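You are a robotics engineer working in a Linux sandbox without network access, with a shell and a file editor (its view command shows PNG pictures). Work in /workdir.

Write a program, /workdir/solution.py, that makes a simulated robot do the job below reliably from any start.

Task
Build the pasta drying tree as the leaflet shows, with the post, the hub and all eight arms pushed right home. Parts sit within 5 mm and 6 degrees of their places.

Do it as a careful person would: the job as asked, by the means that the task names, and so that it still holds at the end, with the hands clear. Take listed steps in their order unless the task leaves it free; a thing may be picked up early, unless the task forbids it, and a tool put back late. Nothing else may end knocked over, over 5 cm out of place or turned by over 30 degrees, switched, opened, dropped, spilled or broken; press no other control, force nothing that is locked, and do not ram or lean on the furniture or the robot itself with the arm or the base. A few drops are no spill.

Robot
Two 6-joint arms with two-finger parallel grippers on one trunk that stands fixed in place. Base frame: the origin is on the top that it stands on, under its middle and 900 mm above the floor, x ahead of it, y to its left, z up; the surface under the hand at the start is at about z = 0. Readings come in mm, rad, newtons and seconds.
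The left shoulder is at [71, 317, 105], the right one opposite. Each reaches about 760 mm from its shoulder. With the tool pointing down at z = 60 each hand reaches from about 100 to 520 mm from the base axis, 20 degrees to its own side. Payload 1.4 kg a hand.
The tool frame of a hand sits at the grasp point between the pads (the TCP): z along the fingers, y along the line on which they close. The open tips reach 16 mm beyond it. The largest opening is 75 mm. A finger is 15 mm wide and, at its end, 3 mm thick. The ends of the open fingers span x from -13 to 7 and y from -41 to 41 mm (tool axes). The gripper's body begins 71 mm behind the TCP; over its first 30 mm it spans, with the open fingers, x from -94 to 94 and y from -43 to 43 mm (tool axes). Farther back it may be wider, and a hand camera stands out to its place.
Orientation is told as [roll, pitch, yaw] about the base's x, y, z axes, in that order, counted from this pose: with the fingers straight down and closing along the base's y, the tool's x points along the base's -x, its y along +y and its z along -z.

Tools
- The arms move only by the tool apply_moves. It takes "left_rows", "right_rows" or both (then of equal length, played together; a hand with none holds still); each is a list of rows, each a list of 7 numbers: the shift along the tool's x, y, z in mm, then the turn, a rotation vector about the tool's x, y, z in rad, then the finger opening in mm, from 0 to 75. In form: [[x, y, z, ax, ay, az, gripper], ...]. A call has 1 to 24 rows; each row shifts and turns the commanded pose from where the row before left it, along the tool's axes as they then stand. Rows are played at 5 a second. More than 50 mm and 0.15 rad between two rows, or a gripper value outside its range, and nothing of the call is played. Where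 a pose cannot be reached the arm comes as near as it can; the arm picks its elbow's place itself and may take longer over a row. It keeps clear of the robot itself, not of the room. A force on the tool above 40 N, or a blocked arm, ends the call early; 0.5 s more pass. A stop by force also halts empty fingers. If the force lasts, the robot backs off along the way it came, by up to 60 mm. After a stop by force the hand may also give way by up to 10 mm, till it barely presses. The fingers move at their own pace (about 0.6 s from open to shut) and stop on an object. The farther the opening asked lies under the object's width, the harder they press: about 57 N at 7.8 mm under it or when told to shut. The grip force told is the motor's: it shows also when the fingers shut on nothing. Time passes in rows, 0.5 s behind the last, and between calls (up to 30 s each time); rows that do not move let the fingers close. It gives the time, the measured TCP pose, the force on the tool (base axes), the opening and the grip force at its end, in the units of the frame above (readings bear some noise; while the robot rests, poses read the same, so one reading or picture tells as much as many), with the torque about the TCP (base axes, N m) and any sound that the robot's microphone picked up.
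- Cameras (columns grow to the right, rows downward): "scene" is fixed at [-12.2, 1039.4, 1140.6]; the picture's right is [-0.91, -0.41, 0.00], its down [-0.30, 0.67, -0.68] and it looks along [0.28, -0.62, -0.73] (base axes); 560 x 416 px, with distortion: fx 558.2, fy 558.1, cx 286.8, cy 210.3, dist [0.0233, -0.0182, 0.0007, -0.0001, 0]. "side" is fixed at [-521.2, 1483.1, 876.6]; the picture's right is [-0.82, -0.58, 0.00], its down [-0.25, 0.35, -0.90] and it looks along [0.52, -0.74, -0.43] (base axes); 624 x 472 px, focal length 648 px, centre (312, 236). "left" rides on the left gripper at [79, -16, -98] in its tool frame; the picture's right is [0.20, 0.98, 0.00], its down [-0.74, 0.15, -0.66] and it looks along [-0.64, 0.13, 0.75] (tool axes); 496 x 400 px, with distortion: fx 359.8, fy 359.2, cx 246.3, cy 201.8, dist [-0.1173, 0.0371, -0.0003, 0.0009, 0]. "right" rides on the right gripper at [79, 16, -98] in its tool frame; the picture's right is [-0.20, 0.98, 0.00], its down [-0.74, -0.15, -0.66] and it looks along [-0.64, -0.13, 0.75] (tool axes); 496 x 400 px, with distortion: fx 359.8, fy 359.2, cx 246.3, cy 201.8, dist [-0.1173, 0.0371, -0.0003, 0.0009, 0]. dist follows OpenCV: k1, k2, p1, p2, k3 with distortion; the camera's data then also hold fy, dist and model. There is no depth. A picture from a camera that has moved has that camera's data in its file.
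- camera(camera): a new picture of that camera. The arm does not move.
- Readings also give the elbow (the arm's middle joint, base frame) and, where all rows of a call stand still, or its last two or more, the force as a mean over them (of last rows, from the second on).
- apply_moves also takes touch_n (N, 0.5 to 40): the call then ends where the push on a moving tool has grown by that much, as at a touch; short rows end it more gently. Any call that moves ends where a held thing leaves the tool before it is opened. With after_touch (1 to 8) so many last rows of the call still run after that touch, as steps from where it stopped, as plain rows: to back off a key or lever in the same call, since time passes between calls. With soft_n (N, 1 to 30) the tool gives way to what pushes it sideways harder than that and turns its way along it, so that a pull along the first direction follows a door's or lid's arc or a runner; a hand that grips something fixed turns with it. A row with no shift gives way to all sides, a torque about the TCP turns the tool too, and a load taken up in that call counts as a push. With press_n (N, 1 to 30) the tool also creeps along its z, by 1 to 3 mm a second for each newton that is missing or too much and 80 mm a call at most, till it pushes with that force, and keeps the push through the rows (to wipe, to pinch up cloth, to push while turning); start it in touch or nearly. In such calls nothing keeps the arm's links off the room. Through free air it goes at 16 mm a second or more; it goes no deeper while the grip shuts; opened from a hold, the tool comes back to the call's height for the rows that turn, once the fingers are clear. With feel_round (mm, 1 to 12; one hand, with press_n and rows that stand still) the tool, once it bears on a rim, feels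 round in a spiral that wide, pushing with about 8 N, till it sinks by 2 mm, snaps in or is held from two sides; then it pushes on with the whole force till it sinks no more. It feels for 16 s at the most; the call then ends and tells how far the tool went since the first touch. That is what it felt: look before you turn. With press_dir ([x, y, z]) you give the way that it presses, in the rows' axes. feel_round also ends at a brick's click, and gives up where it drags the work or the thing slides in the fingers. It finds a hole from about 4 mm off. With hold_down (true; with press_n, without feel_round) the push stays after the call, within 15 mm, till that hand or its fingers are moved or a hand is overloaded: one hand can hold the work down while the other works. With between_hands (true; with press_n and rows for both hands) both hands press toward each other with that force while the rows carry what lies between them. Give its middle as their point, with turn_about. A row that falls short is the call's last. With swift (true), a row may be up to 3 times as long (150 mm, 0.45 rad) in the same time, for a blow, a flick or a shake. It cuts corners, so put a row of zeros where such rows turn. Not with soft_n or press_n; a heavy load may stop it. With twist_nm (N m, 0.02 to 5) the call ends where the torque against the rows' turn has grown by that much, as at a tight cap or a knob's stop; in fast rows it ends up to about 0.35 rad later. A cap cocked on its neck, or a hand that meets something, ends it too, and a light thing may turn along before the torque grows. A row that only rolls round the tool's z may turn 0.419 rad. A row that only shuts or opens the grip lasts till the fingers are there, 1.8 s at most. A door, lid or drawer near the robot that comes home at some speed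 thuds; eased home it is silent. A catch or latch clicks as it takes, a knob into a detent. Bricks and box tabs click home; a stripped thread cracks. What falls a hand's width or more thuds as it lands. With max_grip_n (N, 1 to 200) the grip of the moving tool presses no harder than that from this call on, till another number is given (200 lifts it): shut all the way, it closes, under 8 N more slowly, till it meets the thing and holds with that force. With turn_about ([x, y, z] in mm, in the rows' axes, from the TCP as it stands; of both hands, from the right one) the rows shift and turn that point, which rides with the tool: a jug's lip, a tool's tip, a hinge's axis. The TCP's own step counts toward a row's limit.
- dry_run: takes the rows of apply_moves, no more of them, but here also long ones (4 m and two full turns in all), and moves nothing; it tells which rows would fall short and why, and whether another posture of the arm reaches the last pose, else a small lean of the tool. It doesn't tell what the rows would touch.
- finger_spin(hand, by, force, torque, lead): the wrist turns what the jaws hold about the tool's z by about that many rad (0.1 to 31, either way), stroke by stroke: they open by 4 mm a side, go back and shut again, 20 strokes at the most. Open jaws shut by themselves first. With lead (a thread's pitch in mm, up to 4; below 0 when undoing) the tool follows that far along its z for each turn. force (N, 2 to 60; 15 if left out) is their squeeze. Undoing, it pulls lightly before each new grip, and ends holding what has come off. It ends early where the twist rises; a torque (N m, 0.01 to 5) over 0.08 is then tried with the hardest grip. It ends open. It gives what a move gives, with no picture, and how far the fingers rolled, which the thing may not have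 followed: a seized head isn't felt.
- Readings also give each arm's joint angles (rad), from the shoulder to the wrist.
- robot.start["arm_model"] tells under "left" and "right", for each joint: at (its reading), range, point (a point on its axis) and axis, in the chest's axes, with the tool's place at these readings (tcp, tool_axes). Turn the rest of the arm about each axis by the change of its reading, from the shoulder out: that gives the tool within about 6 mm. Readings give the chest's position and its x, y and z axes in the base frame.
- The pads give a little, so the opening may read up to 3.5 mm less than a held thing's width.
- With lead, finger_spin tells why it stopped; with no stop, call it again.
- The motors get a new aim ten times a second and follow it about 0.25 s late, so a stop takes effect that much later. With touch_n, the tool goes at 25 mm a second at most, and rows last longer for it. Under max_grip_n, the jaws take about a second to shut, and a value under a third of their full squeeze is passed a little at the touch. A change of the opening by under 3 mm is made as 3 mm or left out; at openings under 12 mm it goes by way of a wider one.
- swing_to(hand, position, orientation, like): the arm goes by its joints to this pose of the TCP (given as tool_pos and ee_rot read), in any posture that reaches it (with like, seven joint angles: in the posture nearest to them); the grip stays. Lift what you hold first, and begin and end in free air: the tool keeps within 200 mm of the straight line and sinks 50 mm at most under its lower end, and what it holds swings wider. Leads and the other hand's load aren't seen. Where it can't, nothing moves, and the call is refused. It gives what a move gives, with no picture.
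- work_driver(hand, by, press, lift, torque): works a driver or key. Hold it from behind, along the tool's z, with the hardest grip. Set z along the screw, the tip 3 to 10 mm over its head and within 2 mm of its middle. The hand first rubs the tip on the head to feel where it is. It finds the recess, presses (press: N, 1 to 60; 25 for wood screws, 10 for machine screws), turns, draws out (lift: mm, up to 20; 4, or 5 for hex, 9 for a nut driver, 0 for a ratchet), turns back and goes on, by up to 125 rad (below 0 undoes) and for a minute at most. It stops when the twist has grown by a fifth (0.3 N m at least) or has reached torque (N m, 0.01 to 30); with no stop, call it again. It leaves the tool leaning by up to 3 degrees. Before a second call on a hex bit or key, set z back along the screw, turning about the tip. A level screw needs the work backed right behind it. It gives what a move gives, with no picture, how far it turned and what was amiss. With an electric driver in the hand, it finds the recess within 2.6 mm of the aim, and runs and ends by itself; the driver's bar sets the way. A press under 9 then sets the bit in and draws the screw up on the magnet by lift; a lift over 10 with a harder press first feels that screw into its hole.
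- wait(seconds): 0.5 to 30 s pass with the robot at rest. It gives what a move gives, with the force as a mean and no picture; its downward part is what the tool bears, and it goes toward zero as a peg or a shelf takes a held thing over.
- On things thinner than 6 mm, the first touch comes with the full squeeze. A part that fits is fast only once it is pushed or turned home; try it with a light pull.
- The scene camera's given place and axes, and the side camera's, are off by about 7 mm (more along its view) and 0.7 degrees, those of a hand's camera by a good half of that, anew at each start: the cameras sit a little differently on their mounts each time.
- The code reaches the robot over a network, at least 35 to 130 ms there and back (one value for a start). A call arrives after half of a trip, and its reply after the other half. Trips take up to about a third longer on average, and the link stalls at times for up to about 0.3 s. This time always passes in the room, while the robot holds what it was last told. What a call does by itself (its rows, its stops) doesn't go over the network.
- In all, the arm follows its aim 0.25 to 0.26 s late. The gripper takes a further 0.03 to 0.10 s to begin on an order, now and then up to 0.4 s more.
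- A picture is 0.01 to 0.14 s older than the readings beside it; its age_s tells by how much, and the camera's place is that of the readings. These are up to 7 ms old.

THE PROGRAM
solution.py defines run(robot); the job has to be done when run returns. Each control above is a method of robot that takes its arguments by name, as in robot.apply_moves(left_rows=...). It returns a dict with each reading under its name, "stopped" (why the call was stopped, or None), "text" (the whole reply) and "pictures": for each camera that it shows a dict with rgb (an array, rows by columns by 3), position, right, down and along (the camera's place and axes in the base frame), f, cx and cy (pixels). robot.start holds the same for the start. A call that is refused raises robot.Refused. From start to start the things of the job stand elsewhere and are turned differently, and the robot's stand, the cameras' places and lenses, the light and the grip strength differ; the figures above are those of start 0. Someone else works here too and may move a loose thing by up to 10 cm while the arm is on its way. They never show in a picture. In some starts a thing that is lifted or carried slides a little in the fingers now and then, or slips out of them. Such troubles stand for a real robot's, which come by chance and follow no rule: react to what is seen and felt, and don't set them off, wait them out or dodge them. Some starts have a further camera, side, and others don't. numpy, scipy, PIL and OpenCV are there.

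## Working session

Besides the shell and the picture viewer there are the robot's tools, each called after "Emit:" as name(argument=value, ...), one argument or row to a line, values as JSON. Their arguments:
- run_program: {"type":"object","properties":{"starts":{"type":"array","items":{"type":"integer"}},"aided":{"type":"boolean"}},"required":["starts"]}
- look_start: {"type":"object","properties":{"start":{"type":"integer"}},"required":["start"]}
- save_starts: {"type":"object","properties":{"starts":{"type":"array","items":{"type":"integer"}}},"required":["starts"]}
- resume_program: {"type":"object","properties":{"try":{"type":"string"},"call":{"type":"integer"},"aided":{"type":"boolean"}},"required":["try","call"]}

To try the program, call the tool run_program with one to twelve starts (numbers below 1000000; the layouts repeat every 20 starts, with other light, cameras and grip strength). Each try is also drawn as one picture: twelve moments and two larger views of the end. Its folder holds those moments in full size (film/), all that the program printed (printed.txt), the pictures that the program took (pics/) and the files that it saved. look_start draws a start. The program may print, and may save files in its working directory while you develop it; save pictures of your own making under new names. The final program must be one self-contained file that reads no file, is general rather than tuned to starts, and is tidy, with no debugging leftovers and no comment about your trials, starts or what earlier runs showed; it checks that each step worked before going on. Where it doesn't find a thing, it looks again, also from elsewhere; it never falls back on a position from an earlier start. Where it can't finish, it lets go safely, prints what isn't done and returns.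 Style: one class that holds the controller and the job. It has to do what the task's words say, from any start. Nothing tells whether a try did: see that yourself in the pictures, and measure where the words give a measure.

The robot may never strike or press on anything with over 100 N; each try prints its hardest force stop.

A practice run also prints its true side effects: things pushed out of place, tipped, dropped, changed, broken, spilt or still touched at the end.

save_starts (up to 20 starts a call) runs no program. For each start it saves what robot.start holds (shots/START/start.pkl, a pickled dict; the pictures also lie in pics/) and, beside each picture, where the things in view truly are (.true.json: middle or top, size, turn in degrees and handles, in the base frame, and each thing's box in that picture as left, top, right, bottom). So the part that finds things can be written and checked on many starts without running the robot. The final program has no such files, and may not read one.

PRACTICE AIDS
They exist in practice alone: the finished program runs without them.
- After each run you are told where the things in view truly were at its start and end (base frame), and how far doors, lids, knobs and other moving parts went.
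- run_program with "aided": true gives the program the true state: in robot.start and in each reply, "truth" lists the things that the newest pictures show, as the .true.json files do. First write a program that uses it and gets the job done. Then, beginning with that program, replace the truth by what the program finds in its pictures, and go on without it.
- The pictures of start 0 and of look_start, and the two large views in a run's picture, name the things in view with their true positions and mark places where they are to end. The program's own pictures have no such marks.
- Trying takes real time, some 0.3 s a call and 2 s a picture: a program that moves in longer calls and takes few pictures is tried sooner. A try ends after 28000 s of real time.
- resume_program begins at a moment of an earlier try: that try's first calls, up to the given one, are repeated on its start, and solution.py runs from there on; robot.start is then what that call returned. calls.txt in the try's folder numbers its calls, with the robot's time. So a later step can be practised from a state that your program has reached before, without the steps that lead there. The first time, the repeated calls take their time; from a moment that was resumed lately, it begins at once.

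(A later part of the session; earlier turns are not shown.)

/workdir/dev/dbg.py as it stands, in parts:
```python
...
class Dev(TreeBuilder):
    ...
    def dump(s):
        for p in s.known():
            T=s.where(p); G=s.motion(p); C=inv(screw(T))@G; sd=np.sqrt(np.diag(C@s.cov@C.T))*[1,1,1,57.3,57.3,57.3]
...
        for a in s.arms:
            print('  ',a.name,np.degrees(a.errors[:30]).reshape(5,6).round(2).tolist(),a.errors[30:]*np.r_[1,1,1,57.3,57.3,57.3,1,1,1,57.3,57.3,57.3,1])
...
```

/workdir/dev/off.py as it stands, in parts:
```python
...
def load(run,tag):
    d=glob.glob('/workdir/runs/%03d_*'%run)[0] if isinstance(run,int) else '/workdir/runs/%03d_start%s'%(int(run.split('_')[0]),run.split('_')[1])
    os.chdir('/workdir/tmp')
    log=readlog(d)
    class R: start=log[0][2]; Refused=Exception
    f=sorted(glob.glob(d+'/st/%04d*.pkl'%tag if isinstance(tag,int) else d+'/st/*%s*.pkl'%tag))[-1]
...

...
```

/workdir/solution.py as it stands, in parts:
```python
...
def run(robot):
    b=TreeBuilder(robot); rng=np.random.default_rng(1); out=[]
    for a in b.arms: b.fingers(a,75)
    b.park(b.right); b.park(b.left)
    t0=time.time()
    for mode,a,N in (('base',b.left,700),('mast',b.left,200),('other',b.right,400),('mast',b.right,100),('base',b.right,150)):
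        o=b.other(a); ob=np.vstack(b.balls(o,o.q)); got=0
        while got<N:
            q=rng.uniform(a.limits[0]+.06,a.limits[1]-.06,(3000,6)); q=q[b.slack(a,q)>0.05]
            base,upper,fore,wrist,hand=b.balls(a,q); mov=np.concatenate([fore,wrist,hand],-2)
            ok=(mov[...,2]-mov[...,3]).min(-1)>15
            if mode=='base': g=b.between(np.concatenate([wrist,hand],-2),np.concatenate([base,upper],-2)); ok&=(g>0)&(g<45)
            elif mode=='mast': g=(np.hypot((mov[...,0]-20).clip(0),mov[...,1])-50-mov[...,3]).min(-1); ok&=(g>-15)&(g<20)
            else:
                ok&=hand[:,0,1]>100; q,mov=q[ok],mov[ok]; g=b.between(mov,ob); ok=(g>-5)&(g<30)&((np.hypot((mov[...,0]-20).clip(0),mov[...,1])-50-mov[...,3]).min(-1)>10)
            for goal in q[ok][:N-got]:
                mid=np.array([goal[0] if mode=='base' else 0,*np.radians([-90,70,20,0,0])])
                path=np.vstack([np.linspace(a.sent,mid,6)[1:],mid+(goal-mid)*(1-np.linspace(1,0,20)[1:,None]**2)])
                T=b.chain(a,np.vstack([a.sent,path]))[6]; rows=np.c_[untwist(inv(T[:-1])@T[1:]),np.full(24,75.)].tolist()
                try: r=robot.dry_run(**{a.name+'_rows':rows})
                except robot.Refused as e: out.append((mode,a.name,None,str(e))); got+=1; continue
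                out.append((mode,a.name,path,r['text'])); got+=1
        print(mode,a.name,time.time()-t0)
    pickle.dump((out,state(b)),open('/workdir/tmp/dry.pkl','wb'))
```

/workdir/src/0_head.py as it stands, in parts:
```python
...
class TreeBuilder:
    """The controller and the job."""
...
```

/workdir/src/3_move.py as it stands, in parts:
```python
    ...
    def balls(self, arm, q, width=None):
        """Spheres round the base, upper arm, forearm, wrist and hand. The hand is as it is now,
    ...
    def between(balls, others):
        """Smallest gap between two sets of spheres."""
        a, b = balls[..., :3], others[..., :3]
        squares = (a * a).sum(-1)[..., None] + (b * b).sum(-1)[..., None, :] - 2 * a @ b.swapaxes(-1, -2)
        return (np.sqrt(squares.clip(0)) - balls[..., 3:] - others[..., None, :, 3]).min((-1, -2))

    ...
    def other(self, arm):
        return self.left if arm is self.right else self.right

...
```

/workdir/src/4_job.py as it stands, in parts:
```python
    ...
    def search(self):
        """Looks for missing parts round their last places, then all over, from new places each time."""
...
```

```bash
cd /workdir; sed -n 290,560p src/4_job.py; cat dev/mk.sh; cat dev/dbg.py; cat dev/off.py
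```

```text
        part, base, used, good = job.part, job.place.base, [np.zeros(3)], 0
        low, high = {'post': (-0.7, -0.35), 'hub': (-0.05, 0.5), 'rod': (-1, 0.6)}[part.kind]

        def dislike(rays):
            C = self.doubt(part, base, [1, 1, 0.5])
            return (np.einsum('ni,ij,nj->n', rays, C, rays) / np.trace(C)
                    + 0.6 * (rays @ self.where(part)[:3, 2]) ** 2 + ((rays @ np.transpose(used)) ** 6).sum(1)
                    + 4 * abs(rays[:, 2] - rays[:, 2].clip(low, high)))

        for k in range(6):
            seen = self.assist(job, dislike)
            used.append(unit(self.seat_pose(job)[:3, 3] - self.eye(self.other(job.arm))[:3, 3]))
            good += part in seen and base in seen
            spread = np.sqrt(np.linalg.eigvalsh(self.doubt(part, base, [1, 1, 0.5])).max())
            self.tell('   sight', used[-1], good, round(spread, 2), self.miss(part, job.place))
            if good >= 2 and spread < 0.5 + 0.1 * k and part in seen and base in seen:
                return
        raise RuntimeError(f'the {part.kind} and its place are not seen well enough')

    def approach(self, job, out, tolerance):
        """Brings the part onto its way in, this far out of its seat."""
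        for _ in range(7):
            self.servo(job.arm, self.tool_for(job, out))
            if norm(self.miss(job.part, job.place)[:2]) < tolerance:
                break

    def line_up(self, job):
        """Brings the held part right in front of its seat."""
        arm, part, kit = job.arm, job.part, KIT[job.part.kind]
        if part is self.hub:
            self.hover(job, kit.hover + 13)
            self.find_socket(job)
        self.hover(job, kit.hover)
        self.shake(part, 1.5)
        self.look(arm)
        self.sight(job)
        self.slide(arm, self.tool_for(job, kit.depth + 16), 8)
        self.approach(job, kit.depth + 8, 1.5)
        self.shake(part, 0.5)
        for eye in (self.other(arm), arm):
            self.look(eye)
            if job.place.base.T is None or part.absent:
                raise RuntimeError(f'the {part.kind} or its place has shifted')
        self.approach(job, kit.depth + 3.5, 0.7)
        self.tell('   ready', self.miss(part, job.place))

    # ---------------------------------------------------------------- putting in

    def engaged(self, job):
        """Whether the held part's leading end is in its seat, or against the rim."""
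        if job.seat is None or job.place.base.T is None:
            return False
        miss = self.miss(job.part, job.place)
        return norm(miss[:2]) < 15 and -15 < miss[2] < KIT[job.part.kind].depth + 1

    def wiggle(self, job, out, size=1.0):
        """Moves the part along its seat's axis till it is this far out, swaying it in a figure of
        eight. The tree is so light that a part which rubs would tip it over rather than slide."""
        arm, seat = job.arm, self.seat_pose(job)
        start = (inv(seat) @ self.frames(arm, arm.goal)[6] @ job.part.T)[2, 3]
        cycles = max(round(abs(out - start) / 3.2), 3)
        t = np.arange(1, 8 * cycles + 1) / 8
        sway = size * np.c_[2.5 * np.sin(2 * pi * t), 2 * np.sin(pi * t), 0 * t]
        sway = sway @ (self.where(job.place.base) @ job.place.seats[0, 0])[:3, :3].T
        q = self.aim(arm, shift(sway) @ seat @ shift(np.outer(start + (out - start) * t / cycles, Z))
                     @ inv(job.part.T))
        if self.slack(arm, q).min() < 0:
            raise RuntimeError(f'the {arm.name} arm is at a joint limit')
        arm.goal = q[-1]
        self.play(arm, np.clip(np.vstack([q, q[-1]]) + arm.trim, *arm.limits + [[0.004], [-0.004]]))

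    def lag(self, job):
        """How far the part is out of its seat while it leans on the tree. The filter isn't told."""
        before, tree = self.snapshot(), self.family(self.foot)
        for part in tree[:3]:
            self.loosen(part, 2 if part is self.foot else 0.2, 1.5, shift(KIT[part.kind].lead * Z))
        self.loosen(job.part, [1.5, 1.5, 1], 1)
        seen = self.fit(self.snap(self.other(job.arm)), tree + [job.part])[0]
        lag = self.miss(job.part, job.place)
        self.restore(before)
        self.tell('   lag', lag, self.miss(job.part, job.place), job.part in seen, job.place.base in seen)
        return lag[2]

    def enter(self, job):
        """Pushes the part past the rim, then right home, and tells whether it went."""
        kit = KIT[job.part.kind]
        for out, limit in ((kit.depth - 7 - kit.give, kit.depth - 5), (-kit.give, 2.5)):
            if self.miss(job.part, job.place)[2] > out + 3:
                self.wiggle(job, out)
                if self.lag(job) > limit:
                    self.wiggle(job, out - 2, 1.4)
                    if self.lag(job) > limit + 1:
                        return False
        self.slide(job.arm, self.tool_for(job, -1), 4)
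        return True

    def back_out(self, job):
        self.wiggle(job, KIT[job.part.kind].depth + 8)
        self.settle(4)

    def settle(self, mm):
        """After a push the tree stands upright again, but may have slid, and turned in its joints."""
        self.shake(self.foot, mm)
        for place in self.places[:2]:
            if place.home:
                play = wrap(untwist(inv(place.seats[0, 0]) @ place.part.T)[5], pi / 2).clip(-0.03, 0.03)
                self.put(place.part, place.base, place.seats[0, 0] @ spin(Z, play), 0, 0)
                self.loosen(place.part, 0.3, [0.35, 0.35, 1], shift(KIT[place.kind].lead * Z))

    def draw_foot(self, job):
        """Slides the foot, by its post, to where both hands can reach and see all round it."""
        foot = self.where(self.foot)
        ways = np.c_[np.mgrid[-100:151:10, -150:151:10].reshape(2, -1).T, np.zeros(26 * 31)]
        for way in ways[np.argsort(norm(foot[:3, 3] + ways - WORKPLACE, axis=1) + norm(ways, axis=1) / 10)]:
            if norm(way) < 15:
                return
            steps = shift(np.outer([0.2, 0.4, 0.6, 0.8, 1], way))
            rims = carry_balls(steps @ foot, KIT['foot'].balls)
            if (self.part_gap(rims, [self.foot]).min() > min(self.part_gap(rims[0], [self.foot]) - 1, 35)
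                    and self.part_gap(rims[-1], [self.foot]) > 15 and rims[-1, :, 0].max() < self.bench[1, 0] - 40
                    and self.margin(job.arm, steps @ self.where(job.arm), width=55, ignore=[self.foot],
                                    alone=True) > 8):
                break
        self.park(self.other(job.arm))
        self.foot.T = shift(way) @ self.foot.T
        self.shake(self.foot, 4)
        self.slide(job.arm, self.tool_for(job, 0), 3)

    def let_go(self, job):
        """Leaves the part in its seat and draws the hand back."""
        arm, part, place, kit = job.arm, job.part, job.place, KIT[job.part.kind]
        arm.held, place.part, self.job = None, part, None
        place.pushes += 1
        lead, droop = shift((kit.lead + 10) * Z), DROOP * (part.kind == 'rod')
        self.put(part, place.base, place.seats[0, 0] @ lead @ spin(Y, -droop) @ inv(lead), 0, 0)
        self.loosen(part, 0.3, [1.2, 1.2, 0] if droop else [0.4, 0.4, 1], lead)
        self.settle(1.5)
        self.fingers(arm, kit.width + 22)
        self.slide(arm, self.where(arm) @ shift(-35 * Z), 6)

    # ---------------------------------------------------------------- checking

    def inspect(self, places):
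        """Looks till it is known how deep the parts sit in these places. A part that is gone is
        forgotten. One that stands out gets another push, which is the job that this gives."""
        used, confirmed = [np.zeros(3)], []

        def spread(place):
            return np.sqrt(np.trace(self.doubt(place.part, place.base, Z))) + (place.part not in confirmed)

        def dislike(rays):
            return (2 * (rays @ self.where(worst.part)[:3, 2]) ** 2 + ((rays @ np.transpose(used)) ** 6).sum(1)
                    + 2 * abs(rays[:, 2] - rays[:, 2].clip(-0.4 if worst.kind == 'post' else -1, 0.7)))

        for place in places:
            self.loosen(place.part, 3 * Z, 0)
        arms = sorted(self.arms, key=lambda arm: norm(self.eye(arm)[:3, 3] - self.where(places[0].part)[:3, 3]))
        for k in range(5 + len(places)):
            worst, arm = max(places, key=spread), arms[(k + 1) % 2]
            if spread(worst) < 0.8:
                break
            confirmed += self.watch(arm, worst.part, worst.base, dislike) if k else self.look(arm)
            used.append(unit(self.where(worst.part)[:3, 3] - self.eye(arm)[:3, 3]))
        job = None
        for place in places:
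            out = self.miss(place.part, place)[2]
            self.tell('   inspect', self.places.index(place), k, round(out, 1), round(spread(place), 2), place.part.absent)
            if place.part.absent > 2 and not place.base.absent:
                self.forget(place.part)
                place.part = None
            elif out < 2:
                place.home = True
            elif place.pushes < 4:
                job = job or self.choose_again(place)
            elif out < 5:
                place.home = True
            else:
                raise RuntimeError(f'the {place.kind} does not go right home')
        return job

    # ---------------------------------------------------------------- the whole job

    def advance(self):
        """Checks the parts put in last, or brings one more part into its place."""
        unchecked = [place for place in self.places if place.part and not place.home]
        if unchecked and not self.job:
            self.job = self.inspect(unchecked)
            return
        job = self.job = self.job or self.choose()
        if not job.arm.held:
            self.pick(job)
            if self.engaged(job):
                self.sight(job)
        for _ in range(3):
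            if not self.engaged(job):
                if job.setbacks > 2:
                    return self.set_down(job)
                self.line_up(job)
            if self.enter(job):
                if job.part is self.post:
                    self.draw_foot(job)
                return self.let_go(job)
            self.back_out(job)
        raise RuntimeError(f'the {job.part.kind} does not go in')

    def recover(self):
        """After a setback: sees whether the part is still in the fingers."""
        self.note(self.robot.wait(seconds=1))
        job = self.job
        if job and job.arm.held and job.arm.width < KIT[job.part.kind].width - 5:
            if self.engaged(job):
                return self.let_go(job)
            self.forget(job.part)
            job.arm.held = None
        if job and job.arm.held:
            job.setbacks += 1
        else:
            self.job = None

    def attempt(self, step, *arguments):
        """Runs a step. If that goes wrong, it tells so and clears up."""
        for action in (lambda: step(*arguments), self.recover):
            try:
                return action()
            except (RuntimeError, ValueError, self.robot.Refused) as trouble:
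                print(f'Setback: {trouble}.')

    def work(self):
        """Goes on till all parts are home, or nothing more has been gained for some time."""
        most, idle = 0, 0
        while (count := sum(place.home for place in self.places)) < len(self.places) and idle < 14:
            most, idle = max(count, most), (idle + 1) * (count <= most)
            self.attempt(self.advance)

    def free_hands(self):
        if self.job and self.job.arm.held:
            (self.let_go if self.engaged(self.job) else self.set_down)(self.job)
        for arm in self.arms:
            self.park(arm)

    def build(self):
        self.attempt(self.survey)
        self.work()
        if all(place.home for place in self.places):
            for place in self.places[2:]:  # the later rods may have shaken earlier ones loose
                place.home = False
            self.work()
        for _ in range(3):
            self.attempt(self.free_hands)
        undone = [place.kind for place in self.places if not place.home]
        if undone:
            print('Not home: ' + ', '.join(f'{undone.count(kind)} x {kind}' for kind in KIT if kind in undone) + '.')


def run(robot):
    TreeBuilder(robot).build()
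cat /workdir/src/[0-9]_*.py > /workdir/dev/main.py
"""Development harness: logs calls, draws overlays, saves checkpoints."""
import sys, pickle, time, copy, os, traceback
import numpy as np, cv2
sys.path.insert(0,'/workdir/dev')
import main
from main import *
np.set_printoptions(suppress=True, precision=2, linewidth=200)
class Proxy:
    def __init__(s, robot):
        s._r=robot; s.log=[('start',{},robot.start)]; s.start=robot.start; s.Refused=robot.Refused; s.f=open('log.pkl','wb'); pickle.dump(s.log[0],s.f)
    def __getattr__(s, name):
        f=getattr(s._r,name)
        def call(**kw):
            r=f(**kw); pickle.dump((name,kw,{**r,'pictures':{c:{**p,'rgb':None} for c,p in (r.get('pictures') or {}).items()}}),s.f); s.f.flush(); s.log.append((name,kw,{k:v for k,v in r.items() if k not in('pictures','text')}))
            extra={k:v for k,v in r.items() if not k.startswith(('left_','right_','chest')) and 'joints allow' not in k and k not in ('stopped','text','pictures','truth','time_s','taken')}
            if r.get('stopped') or extra: print('   !',len(s.log)-1,r.get('stopped'),extra)
            return r
        return call
def overlay(b, shot, sc=2):
    im=cv2.resize(shot.image[:,:,::-1].astype(np.uint8),None,fx=sc,fy=sc,interpolation=cv2.INTER_CUBIC)
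    for e in b.edges(shot,b.known()+[shot.arm]):
        b.locate_edge(shot,e,3); hit=e.found&(abs(e.offset)<0.8+e.noise)
        for p,h in zip((e.pixels+.5)*sc-.5,hit): cv2.circle(im,tuple(np.round(p).astype(int)),1,(255,0,0) if h else (0,0,255),-1)
    return im
import copyreg
def _mk(): return Rec()
copyreg.pickle(Rec,lambda r:(_mk,(),r.__dict__))
def upgrade(d):
    from types import SimpleNamespace as SN
    m={id(x):Rec(**x.__dict__) for x in d['arms']+d['parts']}
    f=lambda v:[f(x) for x in v] if isinstance(v,list) else m.get(id(v),v)
    for r in m.values(): r.__dict__.update({k:f(v) for k,v in r.__dict__.items()})
    return {k:f(v) for k,v in d.items()}
def state(b):
    return {k:v for k,v in b.__dict__.items() if k not in('robot','reply','last')}
class Dev(TreeBuilder):
    def __init__(s, robot, ckpt=None):
        os.makedirs('ov',exist_ok=True); os.makedirs('st',exist_ok=True)
        p=Proxy(robot); s.base_call=0
        if ckpt:
            s.__dict__.update(pickle.load(open(ckpt,"rb"))); s.robot=p; s.base_call=int(os.path.basename(ckpt)[:4]); s.reply=robot.start
        else: super().__init__(p)
    @property
    def n(s): return len(s.robot.log)-1+s.base_call
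    def mark(s,tag=''):
        pickle.dump(state(s),open('st/%04d%s.pkl'%(s.n,tag),'wb'))
        if tag: print('== mark',s.n,tag,'t',s.reply.get('time_s'))
    def shot(s,arm,pic):
        s.last=TreeBuilder.shot(arm,pic); return s.last
    def nm(s,p): return p.kind+str(s.parts.index(p)) if p.kind=='rod' else p.kind
    def look(s,arm,*a,**k):
        s.mark(); t=time.process_time()
        before=s.eye(arm); P=[None if p.T is None else inv(before)@s.where(p) for p in s.parts]
        snap=s.snapshot(); ab=[p.absent for p in s.parts]
        seen=super().look(arm,*a,**k); e=s.eye(arm)
        d=[(s.nm(p),'new' if T is None else round(float(norm((inv(e)@s.where(p)-T)[:3,3])),1)) for p,T in zip(s.parts,P) if p in seen]
        lost=[s.nm(p) for p,T in zip(s.parts,P) if T is not None and p.T is None]
        ab=[s.nm(p) for p,a in zip(s.parts,ab) if p.absent>a]
        step=np.zeros(s.size); use=np.zeros(s.size,bool)
        for a,e0 in zip(s.arms,snap[1]): step[a.slots]=a.errors-e0; use[a.slots]=True
        for p,T in zip(s.parts,snap[2]):
            if T is not None and p.T is not None: step[p.slots]=untwist(inv(T)@p.T); use[p.slots]=True
        C=snap[0][np.ix_(use,use)]; sd=np.sqrt(np.diag(C))+1e-4; Ci=np.linalg.inv(C/np.outer(sd,sd)+1e-7*np.eye(len(sd)))
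        chi=step[use]/sd@Ci@(step[use]/sd); dof=np.trace(Ci@((C-s.cov[np.ix_(use,use)])/np.outer(sd,sd)))
        print('look',s.n,arm.name[0],' '.join('%s:%s'%x for x in d),'LOST %s'%lost if lost else '','ABSENT %s'%ab if ab else '','chi %.0f/%.1f'%(chi,dof),'%.1fs'%(time.process_time()-t))
        cv2.imwrite('ov/%04d.jpg'%s.n,overlay(s,s.last,1.5),[1,85]); s.spy()
        return seen
    def spy(s):
        """tells when a loose part has truly moved"""
        r=s.robot.log[-1][2]; old=s.__dict__.setdefault('spied',[])
        for x in r.get('truth') or []:
            if x['name'].startswith('drying') and 'leaflet' not in x['name'] and x['centre'][2]<60:
                if not any(n==x['name'] and norm(np.subtract(c,x['centre']))<8 for n,c in old):
                    old.append((x['name'],x['centre']))
                    if len(old)>11: print('   TRUE new place',x['name'],x['centre'],x.get('yaw'),x.get('tilt'))
    def tell(s,*w):
        print(*w)
        if w[0].strip() in ('inspect','lag','ready') and s.truth(): print('        ',s.truth(s.job.place if s.job else s.places[w[1]]))
    def truth(s,place=None):
        for n,k,r in s.robot.log[::-1]:
            if n=='camera': return trod(s,r,(s.where(s.hub)@place.seats[0,0])[:3,3] if place and place.kind=='rod' else None) if r.get('truth') else None
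    def advance(s):
        s.mark('job'); super().advance()
    def dump(s):
        for p in s.known():
            T=s.where(p); G=s.motion(p); C=inv(screw(T))@G; sd=np.sqrt(np.diag(C@s.cov@C.T))*[1,1,1,57.3,57.3,57.3]
            print('  ',s.nm(p),T[:3,3],'z',T[:3,2],'x',T[:3,0],'sd',sd)
        for a in s.arms:
            print('  ',a.name,np.degrees(a.errors[:30]).reshape(5,6).round(2).tolist(),a.errors[30:]*np.r_[1,1,1,57.3,57.3,57.3,1,1,1,57.3,57.3,57.3,1])
    def save(s): pass
def guard(f):
    def run(robot):
        box=[]; out=sys.stdout; sys.stdout=open('out.txt','w',buffering=1); t=time.time()
        try: f(robot,box)
        except Exception: traceback.print_exc(file=sys.stdout)
        finally:
            if box: box[0].save()
            sys.stdout.close(); sys.stdout=out
            L=open('out.txt').read().splitlines()
            print('\n'.join([l[:150] for l in L if l.startswith(('Set','Not','Trace')) or 'Error' in l][:14]+['real %.0f s, cpu %.0f s'%(time.time()-t,time.process_time())]))
    return run
def tru(b,names=('post','hub','foot')):
    r=b.robot.log[-1][2]; out=[]
    t=r.get('truth') or []
    if isinstance(t,dict): t=t.get('things',t)
    for x in t:
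        if any(x['name'].endswith(n) for n in names): out.append((x['name'].split()[-1],x['centre'],x.get('yaw'),x.get('tilt')))
    return out
def resume(robot,box,run,tag):
    import glob
    b=Dev(robot,sorted(glob.glob('/workdir/runs/%s/st/*%s.pkl'%(run if '_' in str(run) else '%03d_*'%run,tag)))[-1]); box.append(b); return b
DEG=np.array([1,1,1,57.3,57.3,57.3])
def trod(b,r=None,near=None):
    """true rods near the hub: radial distance of the middle, height over the hub's middle, azimuth, tilt"""
    t=(r or b.robot.log[-1][2]).get('truth') or []
    hub=[x for x in t if x['name'].endswith('hub')]
    if not hub or hub[0]['centre'][2]<200: return [(x['name'].split()[-1],x['centre'],x['yaw'],x['tilt']) for x in t if x['name'][-4:] in ('post','foot')]
    h=np.array(hub[0]['centre']); out=[]
    for x in t:
        if x['name']=='drying arm' and x['centre'][2]>200 and (near is None or norm(near-x['centre'])<55):
            d=np.array(x['centre'])-h
            out.append('r%.1f dz%.0f az%.0f tilt%s'%(np.hypot(*d[:2]),d[2],np.degrees(np.arctan2(d[1],d[0])),x['tilt']))
    return 'hub %s yaw %s tilt %s | '%(h,hub[0]['yaw'],hub[0]['tilt'])+' | '.join(out)
import sys; sys.path.insert(0,'/workdir/dev')
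from dbg import *
import glob
def readlog(d):
    f=open(d+'/log.pkl','rb'); L=[]
    try:
        while True: L.append(pickle.load(f))
    except EOFError: pass
    return L[0] if isinstance(L[0],list) else L
def pic(b,n):
    """the shot of call n"""
    name,p=list(b.full[n][2]['pictures'].items())[0]
    return b.shot(getattr(b,name),{**p,'rgb':cv2.imread(glob.glob(b.dir+'/pics/%03d_%s.png'%(n,name))[0])[:,:,::-1]})
def load(run,tag):
    d=glob.glob('/workdir/runs/%03d_*'%run)[0] if isinstance(run,int) else '/workdir/runs/%03d_start%s'%(int(run.split('_')[0]),run.split('_')[1])
    os.chdir('/workdir/tmp')
    log=readlog(d)
    class R: start=log[0][2]; Refused=Exception
    f=sorted(glob.glob(d+'/st/%04d*.pkl'%tag if isinstance(tag,int) else d+'/st/*%s*.pkl'%tag))[-1]
    b=Dev(R,f); b.full=log; b.dir=d; return b

def track(b,a,n0,n1,tip=np.zeros(3),frame=np.eye(3)):
    """commanded and read motion of a tool point over calls n0..n1 of the log"""
    cmd=b.chain(a,a.sent)[6]; off=0
    P0=carry(b.reading(b.full[n0][2],a.name),[tip])[0]
    for n in range(n0+1,n1+1):
        name,kw,r=b.full[n]
        if a.name+'_rows' not in kw: continue
        for row in kw[a.name+'_rows']: cmd=cmd@twist(row[:6])
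        T=b.reading(r,a.name)
        print(n,len(kw[a.name+'_rows']),'cmd',(carry(cmd,[tip])[0]-P0)@frame,'read',(carry(T,[tip])[0]-P0)@frame,'dq',np.degrees(b.solve(a,T)-b.solve(a,cmd)),'F',r[a.name+'_contact_force'])
```

```bash
cd /workdir; cat solution.py | head -80; cat > dev/an6.py <<'E'
from off import *
import re
D,st=pickle.load(open('/workdir/tmp/dry.pkl','rb'))
print(len(D))
from collections import Counter
c=Counter()
for mode,name,path,text in D:
    t=re.sub(r'-?\d+\.?\d*','N',text)[:330]
    c[(mode,t)]+=1
for k,v in c.most_common(30): print(v,k)
E
cd dev; python an6.py
```

```text
import sys; sys.path.insert(0,'/workdir/dev')
from dbg import *
import re
def run(robot):
    b=TreeBuilder(robot); rng=np.random.default_rng(1); out=[]
    for a in b.arms: b.fingers(a,75)
    b.park(b.right); b.park(b.left)
    t0=time.time()
    for mode,a,N in (('base',b.left,700),('mast',b.left,200),('other',b.right,400),('mast',b.right,100),('base',b.right,150)):
        o=b.other(a); ob=np.vstack(b.balls(o,o.q)); got=0
        while got<N:
            q=rng.uniform(a.limits[0]+.06,a.limits[1]-.06,(3000,6)); q=q[b.slack(a,q)>0.05]
            base,upper,fore,wrist,hand=b.balls(a,q); mov=np.concatenate([fore,wrist,hand],-2)
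            ok=(mov[...,2]-mov[...,3]).min(-1)>15
            if mode=='base': g=b.between(np.concatenate([wrist,hand],-2),np.concatenate([base,upper],-2)); ok&=(g>0)&(g<45)
            elif mode=='mast': g=(np.hypot((mov[...,0]-20).clip(0),mov[...,1])-50-mov[...,3]).min(-1); ok&=(g>-15)&(g<20)
            else:
                ok&=hand[:,0,1]>100; q,mov=q[ok],mov[ok]; g=b.between(mov,ob); ok=(g>-5)&(g<30)&((np.hypot((mov[...,0]-20).clip(0),mov[...,1])-50-mov[...,3]).min(-1)>10)
            for goal in q[ok][:N-got]:
                mid=np.array([goal[0] if mode=='base' else 0,*np.radians([-90,70,20,0,0])])
                path=np.vstack([np.linspace(a.sent,mid,6)[1:],mid+(goal-mid)*(1-np.linspace(1,0,20)[1:,None]**2)])
                T=b.chain(a,np.vstack([a.sent,path]))[6]; rows=np.c_[untwist(inv(T[:-1])@T[1:]),np.full(24,75.)].tolist()
                try: r=robot.dry_run(**{a.name+'_rows':rows})
                except robot.Refused as e: out.append((mode,a.name,None,str(e))); got+=1; continue
                out.append((mode,a.name,path,r['text'])); got+=1
        print(mode,a.name,time.time()-t0)
    pickle.dump((out,state(b)),open('/workdir/tmp/dry.pkl','wb'))
1550
562 ('base', 'every row is in reach')
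218 ('other', 'every row is in reach')
194 ('mast', 'every row is in reach')
63 ('base', 'left hand would fall short: row N, N, N, N, N, N, N, N, N, N, N, N, N, N, N, N, N, N, N, N, N (row N: the arm would meet the other arm; short by N mm and N rad; another posture of the arm reaches the last pose)')
41 ('other', 'right hand would fall short: row N, N, N (row N: the arm would meet the other arm; short by N mm and N rad; no clear posture reaches the last pose from here; it does with the tool turned by [N, N, N] rad about the base axes)')
33 ('base', 'left hand would fall short: row N, N, N, N, N, N, N, N, N, N, N, N, N, N, N, N, N, N, N, N (row N: the arm would meet the other arm; short by N mm and N rad; another posture of the arm reaches the last pose)')
30 ('other', 'right hand would fall short: row N, N (row N: the arm would meet the other arm; short by N mm and N rad; no clear posture reaches the last pose from here; it does with the tool turned by [N, N, N] rad about the base axes)')
25 ('base', "left hand would fall short: row N, N, N, N, N, N, N, N, N, N, N, N, N, N, N, N, N, N, N, N, N (row N: the arm would meet the robot's body; short by N mm and N rad; another posture of the arm reaches the last pose)")
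23 ('other', 'right hand would fall short: row N, N, N, N (row N: the arm would meet the other arm; short by N mm and N rad; no clear posture reaches the last pose from here)')
15 ('other', 'right hand would fall short: row N, N, N (row N: the arm would meet the other arm; short by N mm and N rad; no clear posture reaches the last pose from here)')
13 ('base', "left hand would fall short: row N, N, N (row N: the arm would meet the robot's body; short by N mm and N rad; no clear posture reaches the last pose from here; it does with the tool turned by [N, N, N] rad about the base axes)")
13 ('other', 'right hand would fall short: row N, N (row N: the arm would meet the other arm; short by N mm and N rad; no clear posture reaches the last pose from here)')
13 ('other', 'right hand would fall short: row N, N, N, N (row N: the arm would meet the other arm; short by N mm and N rad; no clear posture reaches the last pose from here; it does with the tool turned by [N, N, N] rad about the base axes)')
13 ('other', 'right hand would fall short: row N, N, N, N, N (row N: the arm would meet the other arm; short by N mm and N rad; no clear posture reaches the last pose from here)')
13 ('base', 'right hand would fall short: row N, N, N, N, N, N, N, N, N, N, N, N, N, N, N, N, N, N, N, N, N (row N: the arm would meet the other arm; short by N mm and N rad; another posture of the arm reaches the last pose)')
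12 ('mast', 'left hand would fall short: row N, N, N, N, N, N, N, N, N, N, N, N, N, N (row N: the arm would meet the other arm; short by N mm and N rad; another posture of the arm reaches the last pose)')
10 ('base', 'left hand would fall short: row N, N, N, N, N, N, N, N, N, N, N, N, N, N, N, N, N, N, N, N (row N: the arm would meet the other arm; short by N mm and N rad; no clear posture reaches the last pose from here; it does with the tool turned by [N, N, N] rad about the base axes)')
10 ('other', 'right hand would fall short: row N, N, N, N, N (row N: the arm would meet the other arm; short by N mm and N rad; no clear posture reaches the last pose from here; it does with the tool turned by [N, N, N] rad about the base axes)')
9 ('mast', "left hand would fall short: row N, N, N, N, N, N, N, N, N, N (row N: the arm would meet the robot's body; short by N mm and N rad; another posture of the arm reaches the last pose)")
8 ('base', 'left hand would fall short: row N, N, N (row N: the arm would meet the other arm; short by N mm and N rad; another posture of the arm reaches the last pose)')
8 ('mast', "left hand would fall short: row N, N, N, N, N, N, N, N, N, N, N (row N: the arm would meet the robot's body; short by N mm and N rad; another posture of the arm reaches the last pose)")
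8 ('other', 'right hand would fall short: row N (row N: the arm would meet the other arm; short by N mm and N rad; no clear posture reaches the last pose from here; it does with the tool turned by [N, N, N] rad about the base axes)')
8 ('mast', 'right hand would fall short: row N, N, N, N, N, N, N, N, N, N, N, N, N, N (row N: the arm would meet the other arm; short by N mm and N rad; another posture of the arm reaches the last pose)')
8 ('base', 'right hand would fall short: row N, N, N, N, N, N, N, N, N, N, N, N, N, N, N, N, N, N, N, N (row N: the arm would meet the other arm; short by N mm and N rad; another posture of the arm reaches the last pose)')
7 ('mast', "left hand would fall short: row N, N, N, N, N, N, N, N, N, N, N, N (row N: the arm would meet the robot's body; short by N mm and N rad; another posture of the arm reaches the last pose)")
7 ('other', 'right hand would fall short: row N, N, N, N, N, N (row N: the arm would meet the other arm; short by N mm and N rad; no clear posture reaches the last pose from here)')
6 ('mast', "right hand would fall short: row N, N, N, N, N, N, N, N, N, N, N (row N: the arm would meet the robot's body; short by N mm and N rad; another posture of the arm reaches the last pose)")
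6 ('mast', "right hand would fall short: row N, N, N, N, N, N, N, N, N, N (row N: the arm would meet the robot's body; short by N mm and N rad; another posture of the arm reaches the last pose)")
6 ('base', "right hand would fall short: row N, N, N, N, N, N, N, N, N, N, N, N, N, N, N, N, N, N, N, N, N (row N: the arm would meet the robot's body; short by N mm and N rad; another posture of the arm reaches the last pose)")
5 ('base', 'left hand would fall short: row N, N, N, N, N, N, N, N, N, N, N, N, N, N, N, N, N, N, N, N, N (row N: the arm would meet the other arm; short by N mm and N rad; no clear posture reaches the last pose from here; it does with the tool turned by [N, N, N] rad about the base axes)')
```

```bash
cd /workdir; cat > dev/an6.py <<'E'
from off import *
import re
D,st=pickle.load(open('/workdir/tmp/dry.pkl','rb'))
b=TreeBuilder.__new__(TreeBuilder); b.__dict__.update(st)
Q={'left':[], 'right':[]}
for mode,name,path,text in D:
    if path is None: continue
    if 'every row' in text: bad=[];why=None
    else:
        m=re.search(r'short: row ([\d, ]+) \(row (\d+): ([^;]*);',text); bad=[int(x) for x in m.group(1).split(',')]; why=m.group(3)
    first=bad[0]-1 if bad else 24
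    for k in range(min(first+1,24)):
        Q[name].append((path[k],0 if k<first else why,mode,k))
pickle.dump(Q,open('/workdir/tmp/dryq.pkl','wb'))
from collections import Counter
for name in Q:
    a=getattr(b,name); o=b.other(a); ob=np.vstack(b.balls(o,o.q))
    q=np.array([x[0] for x in Q[name]]); lab=[x[1] for x in Q[name]]
    print(name,Counter((x[1],x[2],x[3]<8) for x in Q[name] if x[1]))
    G=[]
    for i in range(0,len(q),500):
        base,upper,fore,wrist,hand=b.balls(a,q[i:i+500]); mov=np.concatenate([fore,wrist,hand],-2); wh=np.concatenate([wrist,hand],-2)
        allb=np.concatenate([upper,mov],-2)
        G.append(np.c_[b.between(wh,base),b.between(wh,upper),(np.hypot((allb[...,0]-20).clip(0),allb[...,1])-50-allb[...,3]).min(-1),b.between(allb,ob), b.between(hand,fore)])
    G=np.vstack(G)
    for why in set(lab):
        if not why: continue
        idx=[i for i,l in enumerate(lab) if l==why]
        print(why,len(idx))
        g=G[idx]; k=g[:,:4].argmin(1)
        for j,nm in enumerate(['base','upper','mast','other']):
            v=np.sort(g[k==j,j]); 
            if len(v): print('   ',nm,len(v),np.percentile(v,[0,10,50,75,90,97,100]))
    ok=G[[i for i,l in enumerate(lab) if not l]]
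    print('ok',[np.percentile(ok[:,j],[0,.3,1,3]) for j in range(4)])
E
cd dev; python an6.py
```

```text
left Counter({('the arm would meet the other arm', 'base', True): 166, ("the arm would meet the robot's body", 'base', False): 43, ("the arm would meet the robot's body", 'mast', False): 41, ('the arm would meet the other arm', 'mast', False): 33, ("the arm would meet the robot's body", 'base', True): 25})
the arm would meet the robot's body 109
    base 36 [-2.58  1.41  7.7  20.51 40.2  41.31 43.24]
    upper 4 [-5.66 -2.4   5.58  6.82  8.41  9.15  9.47]
    mast 69 [-86.19 -83.28 -75.38 -59.69 -36.03  17.39  34.19]
the arm would meet the other arm 199
    mast 148 [-86.42 -84.28 -73.35 -45.66  -4.37   8.39  11.07]
    other 51 [-43.01 -33.37 -13.24  -9.07  -4.6   17.05  32.07]
ok [array([ 0.45,  7.46, 14.23, 23.1 ]), array([-3.7 ,  8.49, 19.89, 28.09]), array([-85.2 , -61.02, -41.7 , -14.39]), array([ -6.03,  34.82,  62.02, 112.58])]
right Counter({('the arm would meet the other arm', 'other', False): 178, ('the arm would meet the other arm', 'base', True): 43, ('the arm would meet the other arm', 'mast', False): 17, ("the arm would meet the robot's body", 'mast', False): 15, ("the arm would meet the robot's body", 'base', True): 7, ("the arm would meet the robot's body", 'other', False): 4, ("the arm would meet the robot's body", 'base', False): 4})
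the arm would meet the robot's body 30
    base 2 [ 1.88  4.22 13.58 19.43 22.94 24.58 25.28]
    mast 24 [-86.52 -81.67 -68.71 -62.24 -22.55   1.82   5.92]
    other 4 [ 6.   10.08 24.51 29.81 30.52 30.85 30.99]
the arm would meet the other arm 238
    mast 83 [-86.85 -81.47   3.42  15.38  17.67  20.86  22.16]
    other 155 [-42.92  -2.88  11.33  27.84  38.35  43.7   53.44]
ok [array([ 0.54, 15.27, 24.73, 41.77]), array([ 9.35, 23.27, 31.76, 45.69]), array([-84.82, -48.68, -21.86,   1.69]), array([-5.29,  3.29,  9.35, 18.92])]
```

View /workdir/start0/pics/000_side.png

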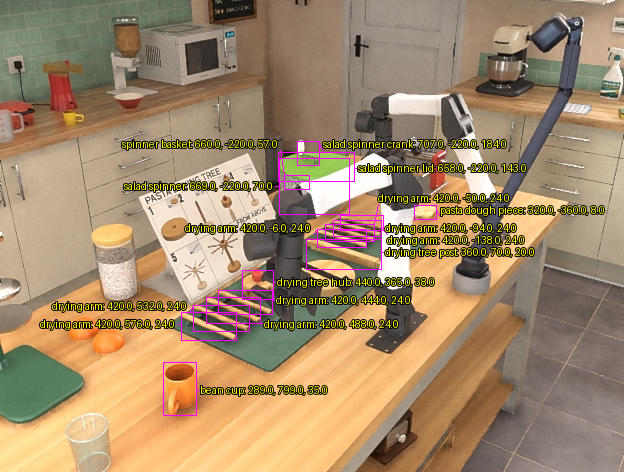

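```bash
cd /workdir; cat > dev/an7.py <<'E'
from off import *
import matplotlib
E
python -c "import matplotlib; print(matplotlib.__version__)"; cat dev/an5.py; grep -h "out of reach" runs/029*/out.txt | cut -c1-330 | head -30
```

```text
import sys; sys.path.insert(0,'/workdir/dev')
from off import *
import re
def ck(run,n):
    d='/workdir/runs/%03d_start%s'%(int(run.split('_')[0]),run.split('_')[1])
    return max(k for k in (int(os.path.basename(f)[:4]) for f in glob.glob(d+'/st/*.pkl')) if k<n)
def show(run,N):
    n0=ck(run,N); b=load(run,n0); T={a.name:b.chain(a,a.sent)[6] for a in b.arms}
    for n in range(n0+1,N+1):
        name,kw,r=b.full[n]
        for a in b.arms:
            rows=kw.get(a.name+'_rows',[])
            msg=[v for k,v in r.items() if 'out of reach' in k]; at=int(re.search(r'row (\d+)',msg[0])[1]) if msg else -9
            for i,row in enumerate(rows):
                T[a.name]=T[a.name]@twist(row[:6]); q=b.solve(a,T[a.name])
                if n==N and at-2<=i+1<=at+1:
                    base,upper,fore,wrist,hand=b.balls(a,q); o=b.other(a); ob=b.balls(o,b.solve(o,b.reading(r,o.name)))
                    print(run,n,i+1,'*' if i+1==at else ' ',np.degrees(q).round(),T[a.name][:3,3].round(),'clr %.0f'%b.clearance(a,q),'h-base %.0f h-upper %.0f w-base %.0f h-fore %.0f'%(b.between(hand,base),b.between(hand,upper),b.between(wrist,base),b.between(hand,fore)),'other %.0f'%b.between(np.vstack([upper,fore,wrist,hand]),np.vstack(ob)),'mast %.0f'%min((np.hypot((x[:,0]-20).clip(0),x[:,1])-50-x[:,3]).min() for x in (upper,fore,wrist,hand)),'elbow',b.chain(a,q)[2][:3,3].round(),'w',r[a.name+'_gripper_width'])
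            if n==N and rows: print('     ',msg,'read',np.degrees(b.solve(a,b.reading(r,a.name))).round())
if __name__=='__main__':
    for x in sys.argv[1:]: show(*(lambda r,n:(r,int(n)))(*x.split(':')))
   ! 68 None {'left hand out of reach, approached as far as the arm can': "row 8 (row 8: the arm would meet the robot's body; short by 18.0 mm and 0.087 rad)"}
Setback: the move was stopped: out of reach.
   ! 41 None {'right hand out of reach, approached as far as the arm can': 'row 8 (row 8: the arm would meet the other arm; short by 8.0 mm and 0.017 rad)'}
Setback: the move was stopped: out of reach.
   ! 101 None {'right hand out of reach, approached as far as the arm can': 'row 9 (row 9: joint 3 at its end (1 is at the shoulder); short by 9.0 mm and 0.0 rad)', 'stops so far': 1}
Setback: the move was stopped: out of reach.
   ! 111 None {'right hand out of reach, approached as far as the arm can': 'row 9 (row 9: joint 3 at its end (1 is at the shoulder); short by 9.0 mm and 0.0 rad)', 'stops so far': 1}
Setback: the move was stopped: out of reach.
   ! 114 None {'right hand out of reach, approached as far as the arm can': 'row 5 (row 5: joint 3 at its end (1 is at the shoulder); short by 27.0 mm and 0.052 rad)', 'stops so far': 1}
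Setback: the move was stopped: out of reach.
   ! 116 None {'right hand out of reach, approached as far as the arm can': 'row 2 (row 2: joint 3 at its end (1 is at the shoulder); short by 11.0 mm and 0.052 rad)', 'stops so far': 1}
Setback: the move was stopped: out of reach.
   ! 118 None {'right hand out of reach, approached as far as the arm can': 'row 4 (row 4: joint 3 at its end (1 is at the shoulder); short by 18.0 mm and 0.122 rad)', 'stops so far': 1}
Setback: the move was stopped: out of reach.
   ! 120 None {'right hand out of reach, approached as far as the arm can': 'row 2 (row 2: joint 3 at its end (1 is at the shoulder); short by 8.0 mm and 0.052 rad)', 'stops so far': 1}
Setback: the move was stopped: out of reach.
   ! 122 None {'right hand out of reach, approached as far as the arm can': 'row 2 (row 2: joint 3 at its end (1 is at the shoulder); short by 16.0 mm and 0.122 rad)', 'stops so far': 1}
Setback: the move was stopped: out of reach.
   ! 124 None {'right hand out of reach, approached as far as the arm can': 'row 2 (row 2: joint 3 at its end (1 is at the shoulder); short by 8.0 mm and 0.052 rad)', 'stops so far': 1}
Setback: the move was stopped: out of reach.
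   ! 126 None {'right hand out of reach, approached as far as the arm can': 'row 2 (row 2: joint 3 at its end (1 is at the shoulder); short by 7.0 mm and 0.052 rad)', 'stops so far': 1}
Setback: the move was stopped: out of reach.
   ! 128 None {'right hand out of reach, approached as far as the arm can': 'row 2 (row 2: joint 3 at its end (1 is at the shoulder); short by 13.0 mm and 0.122 rad)', 'stops so far': 1}
Setback: the move was stopped: out of reach.
   ! 130 None {'right hand out of reach, approached as far as the arm can': 'row 2 (row 2: joint 3 at its end (1 is at the shoulder); short by 13.0 mm and 0.122 rad)', 'stops so far': 1}
Setback: the move was stopped: out of reach.
   ! 132 None {'right hand out of reach, approached as far as the arm can': 'row 2 (row 2: joint 3 at its end (1 is at the shoulder); short by 13.0 mm and 0.122 rad)', 'stops so far': 1}
Setback: the move was stopped: out of reach.
   ! 134 None {'right hand out of reach, approached as far as the arm can': 'row 1 (row 1: joint 3 at its end (1 is at the shoulder); short by 7.0 mm and 0.052 rad)', 'stops so far': 1}
Setback: the move was stopped: out of reach.Traceback (most recent call last):
  File "<string>", line 1, in <module>
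    import matplotlib; print(matplotlib.__version__)
    ^^^^^^^^^^^^^^^^^
ModuleNotFoundError: No module named 'matplotlib'
```

```bash
cd /workdir; cat > dev/an7.py <<'E'
from off import *
D,st=pickle.load(open('/workdir/tmp/dry.pkl','rb'))
b=TreeBuilder.__new__(TreeBuilder); b.__dict__.update(st)
Q=pickle.load(open('/workdir/tmp/dryq.pkl','rb'))
from scipy.spatial import cKDTree
for name in Q:
    a=getattr(b,name); print(name,a.links[0][:3,3], [l[0,3] for l in a.links[1:5]])
    B=a.links[0][:3,3]
    rows=[x for x in Q[name] if x[1] and 'body' in x[1] and x[2]=='base' and x[3]>=8]
    for q,why,mode,k in rows:
        base,upper,fore,wrist,hand=b.balls(a,q); wh=np.vstack([wrist,hand])
        g=norm(wh[:,None,:3]-base[:,:3],axis=-1)-wh[:,3:]-base[:,3]; i=g.min(1).argmin()
        j=(wh[:,2]-wh[:,3]).argmin()
        print('gap %.0f'%g.min(),'near',(wh[i]-[*B[:2],0,0]).round(),i-len(wrist),'lowest',(wh[j]-[*B[:2],0,0]).round(),j-len(wrist),'q0 %.0f'%np.degrees(q[0]), 'hu %.0f'%b.between(wh,upper))
E
cd dev; python an7.py; python an5.py 29_22:68; grep -n "out of reach" ../runs/029_start30/out.txt | head -3 | cut -c1-200
```

```text
left [ 60.  299.8 104.9] [np.float64(19.942417105255817), np.float64(264.02426024894), np.float64(252.26997443215464), np.float64(74.02037739823756)]
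gap 41 near [-14.  56. 219.  36.] -4 lowest [  3. 124.  62.  17.] 4 q0 104 hu 50
gap 40 near [ 31. 105.  58.  17.] 4 lowest [-49. 228.  46.   6.] 30 q0 64 hu 72
gap 4 near [ -1.  66. 122.  11.] 51 lowest [ 66. 104.  74.   6.] 30 q0 42 hu 7
gap 4 near [ 73. -23. 122.  15.] 61 lowest [124. -45.  75.   6.] 46 q0 -26 hu 42
gap 13 near [-43. 100. 110.  36.] -3 lowest [-59. 136.  63.  37.] -1 q0 113 hu 20
gap 3 near [ 61.  35. 136.  17.] 4 lowest [202.  59.  74.   6.] 46 q0 55 hu 8
gap 29 near [ 18. 101.  91.  15.] 42 lowest [ 21. 191.  45.  15.] 57 q0 63 hu 36
gap 41 near [-20. 108.  70.  17.] 4 lowest [-20. 108.  70.  17.] 4 q0 127 hu 60
gap 9 near [-56.  34.  54.   6.] 46 lowest [-27. 106.  41.   6.] 30 q0 136 hu 32
gap 5 near [-56. -35. 130.  17.] 4 lowest [-200.  -12.  110.    6.] 30 q0 142 hu 17
gap 8 near [-14. -72. 111.  15.] 61 lowest [ -64. -117.   84.    6.] 46 q0 -40 hu 13
gap 40 near [ 51. -96.  57.  17.] 4 lowest [ 51. -96.  57.  17.] 4 q0 -33 hu 60
gap 1 near [-72.   7. 100.  17.] 4 lowest [-68. 152.  80.   6.] 30 q0 131 hu 33
gap 5 near [ 15. -65. 135.  17.] 4 lowest [  61. -173.   33.    6.] 46 q0 -21 hu 6
gap 73 near [  52. -122.  205.   36.] -4 lowest [  14. -169.   68.   15.] 57 q0 -67 hu 75
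gap 41 near [-11. 111.  99.  15.] 60 lowest [-65. 122.  61.  19.] 25 q0 137 hu 49
gap 2 near [ 20.  71. 123.  15.] 61 lowest [59. 88. 65.  6.] 46 q0 60 hu 8
gap 8 near [ 69. -32. 106.  15.] 61 lowest [100. -87.  71.   6.] 46 q0 27 hu 26
gap 5 near [ -9.  81. 106.  17.] 4 lowest [ 41. 219.  56.   6.] 46 q0 102 hu 32
gap 7 near [-71. -23. 106.  17.] 4 lowest [-71. -23. 106.  17.] 4 q0 138 hu 31
gap 9 near [ 27.  77. 124.  15.] 60 lowest [ 76. 148.  47.   6.] 30 q0 82 hu 28
gap 45 near [117. -78. 118.  36.] -3 lowest [  90. -144.   61.   19.] 15 q0 -33 hu 53
gap 1 near [-67.  21. 119.  17.] 4 lowest [-197.   67.   68.    6.] 30 q0 115 hu 16
gap 10 near [ 46. -64.  56.  17.] 4 lowest [  67. -216.   26.    6.] 46 q0 -35 hu 56
gap 8 near [ 65.  50. 103.  17.] 4 lowest [ 65.  50. 103.  17.] 4 q0 5 hu 43
gap 2 near [ 59.   5. 140.  17.] 4 lowest [152.  80.  41.   6.] 46 q0 68 hu 3
gap 12 near [11. 80. 62. 17.] 4 lowest [11. 80. 62. 17.] 4 q0 59 hu 48
gap 23 near [ -1. -97.  88.  19.] 25 lowest [  21. -158.   37.   15.] 41 q0 -53 hu 45
gap 13 near [ 66.  -0. 153.  17.] 4 lowest [190. -22.  79.   6.] 30 q0 -52 hu 9
gap 5 near [ 72. -19. 110.  17.] 4 lowest [ 72. -19. 110.  17.] 4 q0 42 hu 30
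gap 4 near [  1.  59. 137.  17.] 4 lowest [  1.  59. 137.  17.] 4 q0 11 hu 11
gap 22 near [-73.  51. 134.  15.] 41 lowest [-180.   73.   57.    6.] 46 q0 114 hu 24
gap 21 near [  8. -89.  66.  17.] 4 lowest [  8. -89.  66.  17.] 4 q0 -64 hu 44
gap 20 near [-45.  77.  67.  17.] 4 lowest [-45.  77.  67.  17.] 4 q0 141 hu 58
gap 4 near [21. 74. 94. 15.] 45 lowest [ 32. 115.  36.   6.] 30 q0 97 hu 38
gap 18 near [-63.  -3. 165.  17.] 4 lowest [-193.  -42.  107.    6.] 30 q0 143 hu 5
gap 32 near [103. -62. 145.  36.] -3 lowest [  20. -102.   71.   15.] 57 q0 -31 hu 42
gap 9 near [-76.  13.  85.  17.] 4 lowest [-76.  13.  85.  17.] 4 q0 123 hu 41
gap 43 near [  2. 118. 113.  19.] 19 lowest [ 17. 120.  48.  15.] 41 q0 49 hu 55
gap 11 near [-36. -43. 146.  17.] 4 lowest [-36. -43. 146.  17.] 4 q0 131 hu 6
gap 11 near [60. 55. 77. 17.] 4 lowest [60. 55. 77. 17.] 4 q0 56 hu 52
gap 28 near [ -1.  96. 102.   8.] 11 lowest [-21.  96.  64.  17.] 4 q0 84 hu 51
gap 4 near [ 70. -19.  84.  15.] 57 lowest [ 70. -19.  84.  15.] 57 q0 19 hu 34
right [  60.  -300.2  104.9] [np.float64(20.000249998437518), np.float64(264.01460186891177), np.float64(252.26186790714127), np.float64(73.98291289388474)]
gap 2 near [ 21. -56. 133.  17.] 4 lowest [ -33. -194.   86.    6.] 30 q0 -143 hu 7
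gap 25 near [ 42. -85.  92.  15.] 59 lowest [ 125. -115.   64.   19.] 15 q0 -22 hu 39
gap 10 near [ 71. -41.  92.  17.] 4 lowest [ 71. -41.  92.  17.] 4 q0 -67 hu 45
gap 11 near [ 80.   0. 103.  17.] 4 lowest [ 80.   0. 103.  17.] 4 q0 -59 hu 36
29_22 68 6   [ -67. -120.  137.   44.   49.  -42.] [236. 158.  63.] clr 29 h-base 77 h-upper 105 w-base 95 h-fore 1 other 244 mast 67 elbow [ 17. 403. 334.] w 74.9
29_22 68 7   [ -71. -117.  135.   54.   51.  -48.] [220. 170.  61.] clr 31 h-base 61 h-upper 96 w-base 93 h-fore 1 other 237 mast 51 elbow [ 28. 395. 340.] w 74.9
29_22 68 8 * [ -72. -116.  135.   60.   51.  -49.] [210. 190.  53.] clr 29 h-base 41 h-upper 83 w-base 85 h-fore 1 other 244 mast 51 elbow [ 30. 390. 343.] w 74.9
29_22 68 9   [ -72. -116.  135.   60.   51.  -49.] [210. 190.  53.] clr 29 h-base 41 h-upper 83 w-base 85 h-fore 1 other 244 mast 51 elbow [ 30. 390. 343.] w 74.9
      ["row 8 (row 8: the arm would meet the robot's body; short by 18.0 mm and 0.087 rad)"] read [ -71. -116.  134.   56.   51.  -48.]
154:   ! 276 None {'left hand out of reach, approached as far as the arm can': "row 10 (row 10: the arm would meet the robot's body; short by 20.0 mm and 0.07 rad)"}
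155:Setback: the move was stopped: out of reach.
158:   ! 278 None {'left hand out of reach, approached as far as the arm can': "row 1 (row 1: the arm would meet the robot's body; short by 24.0 mm and 0.122 rad)"}
```

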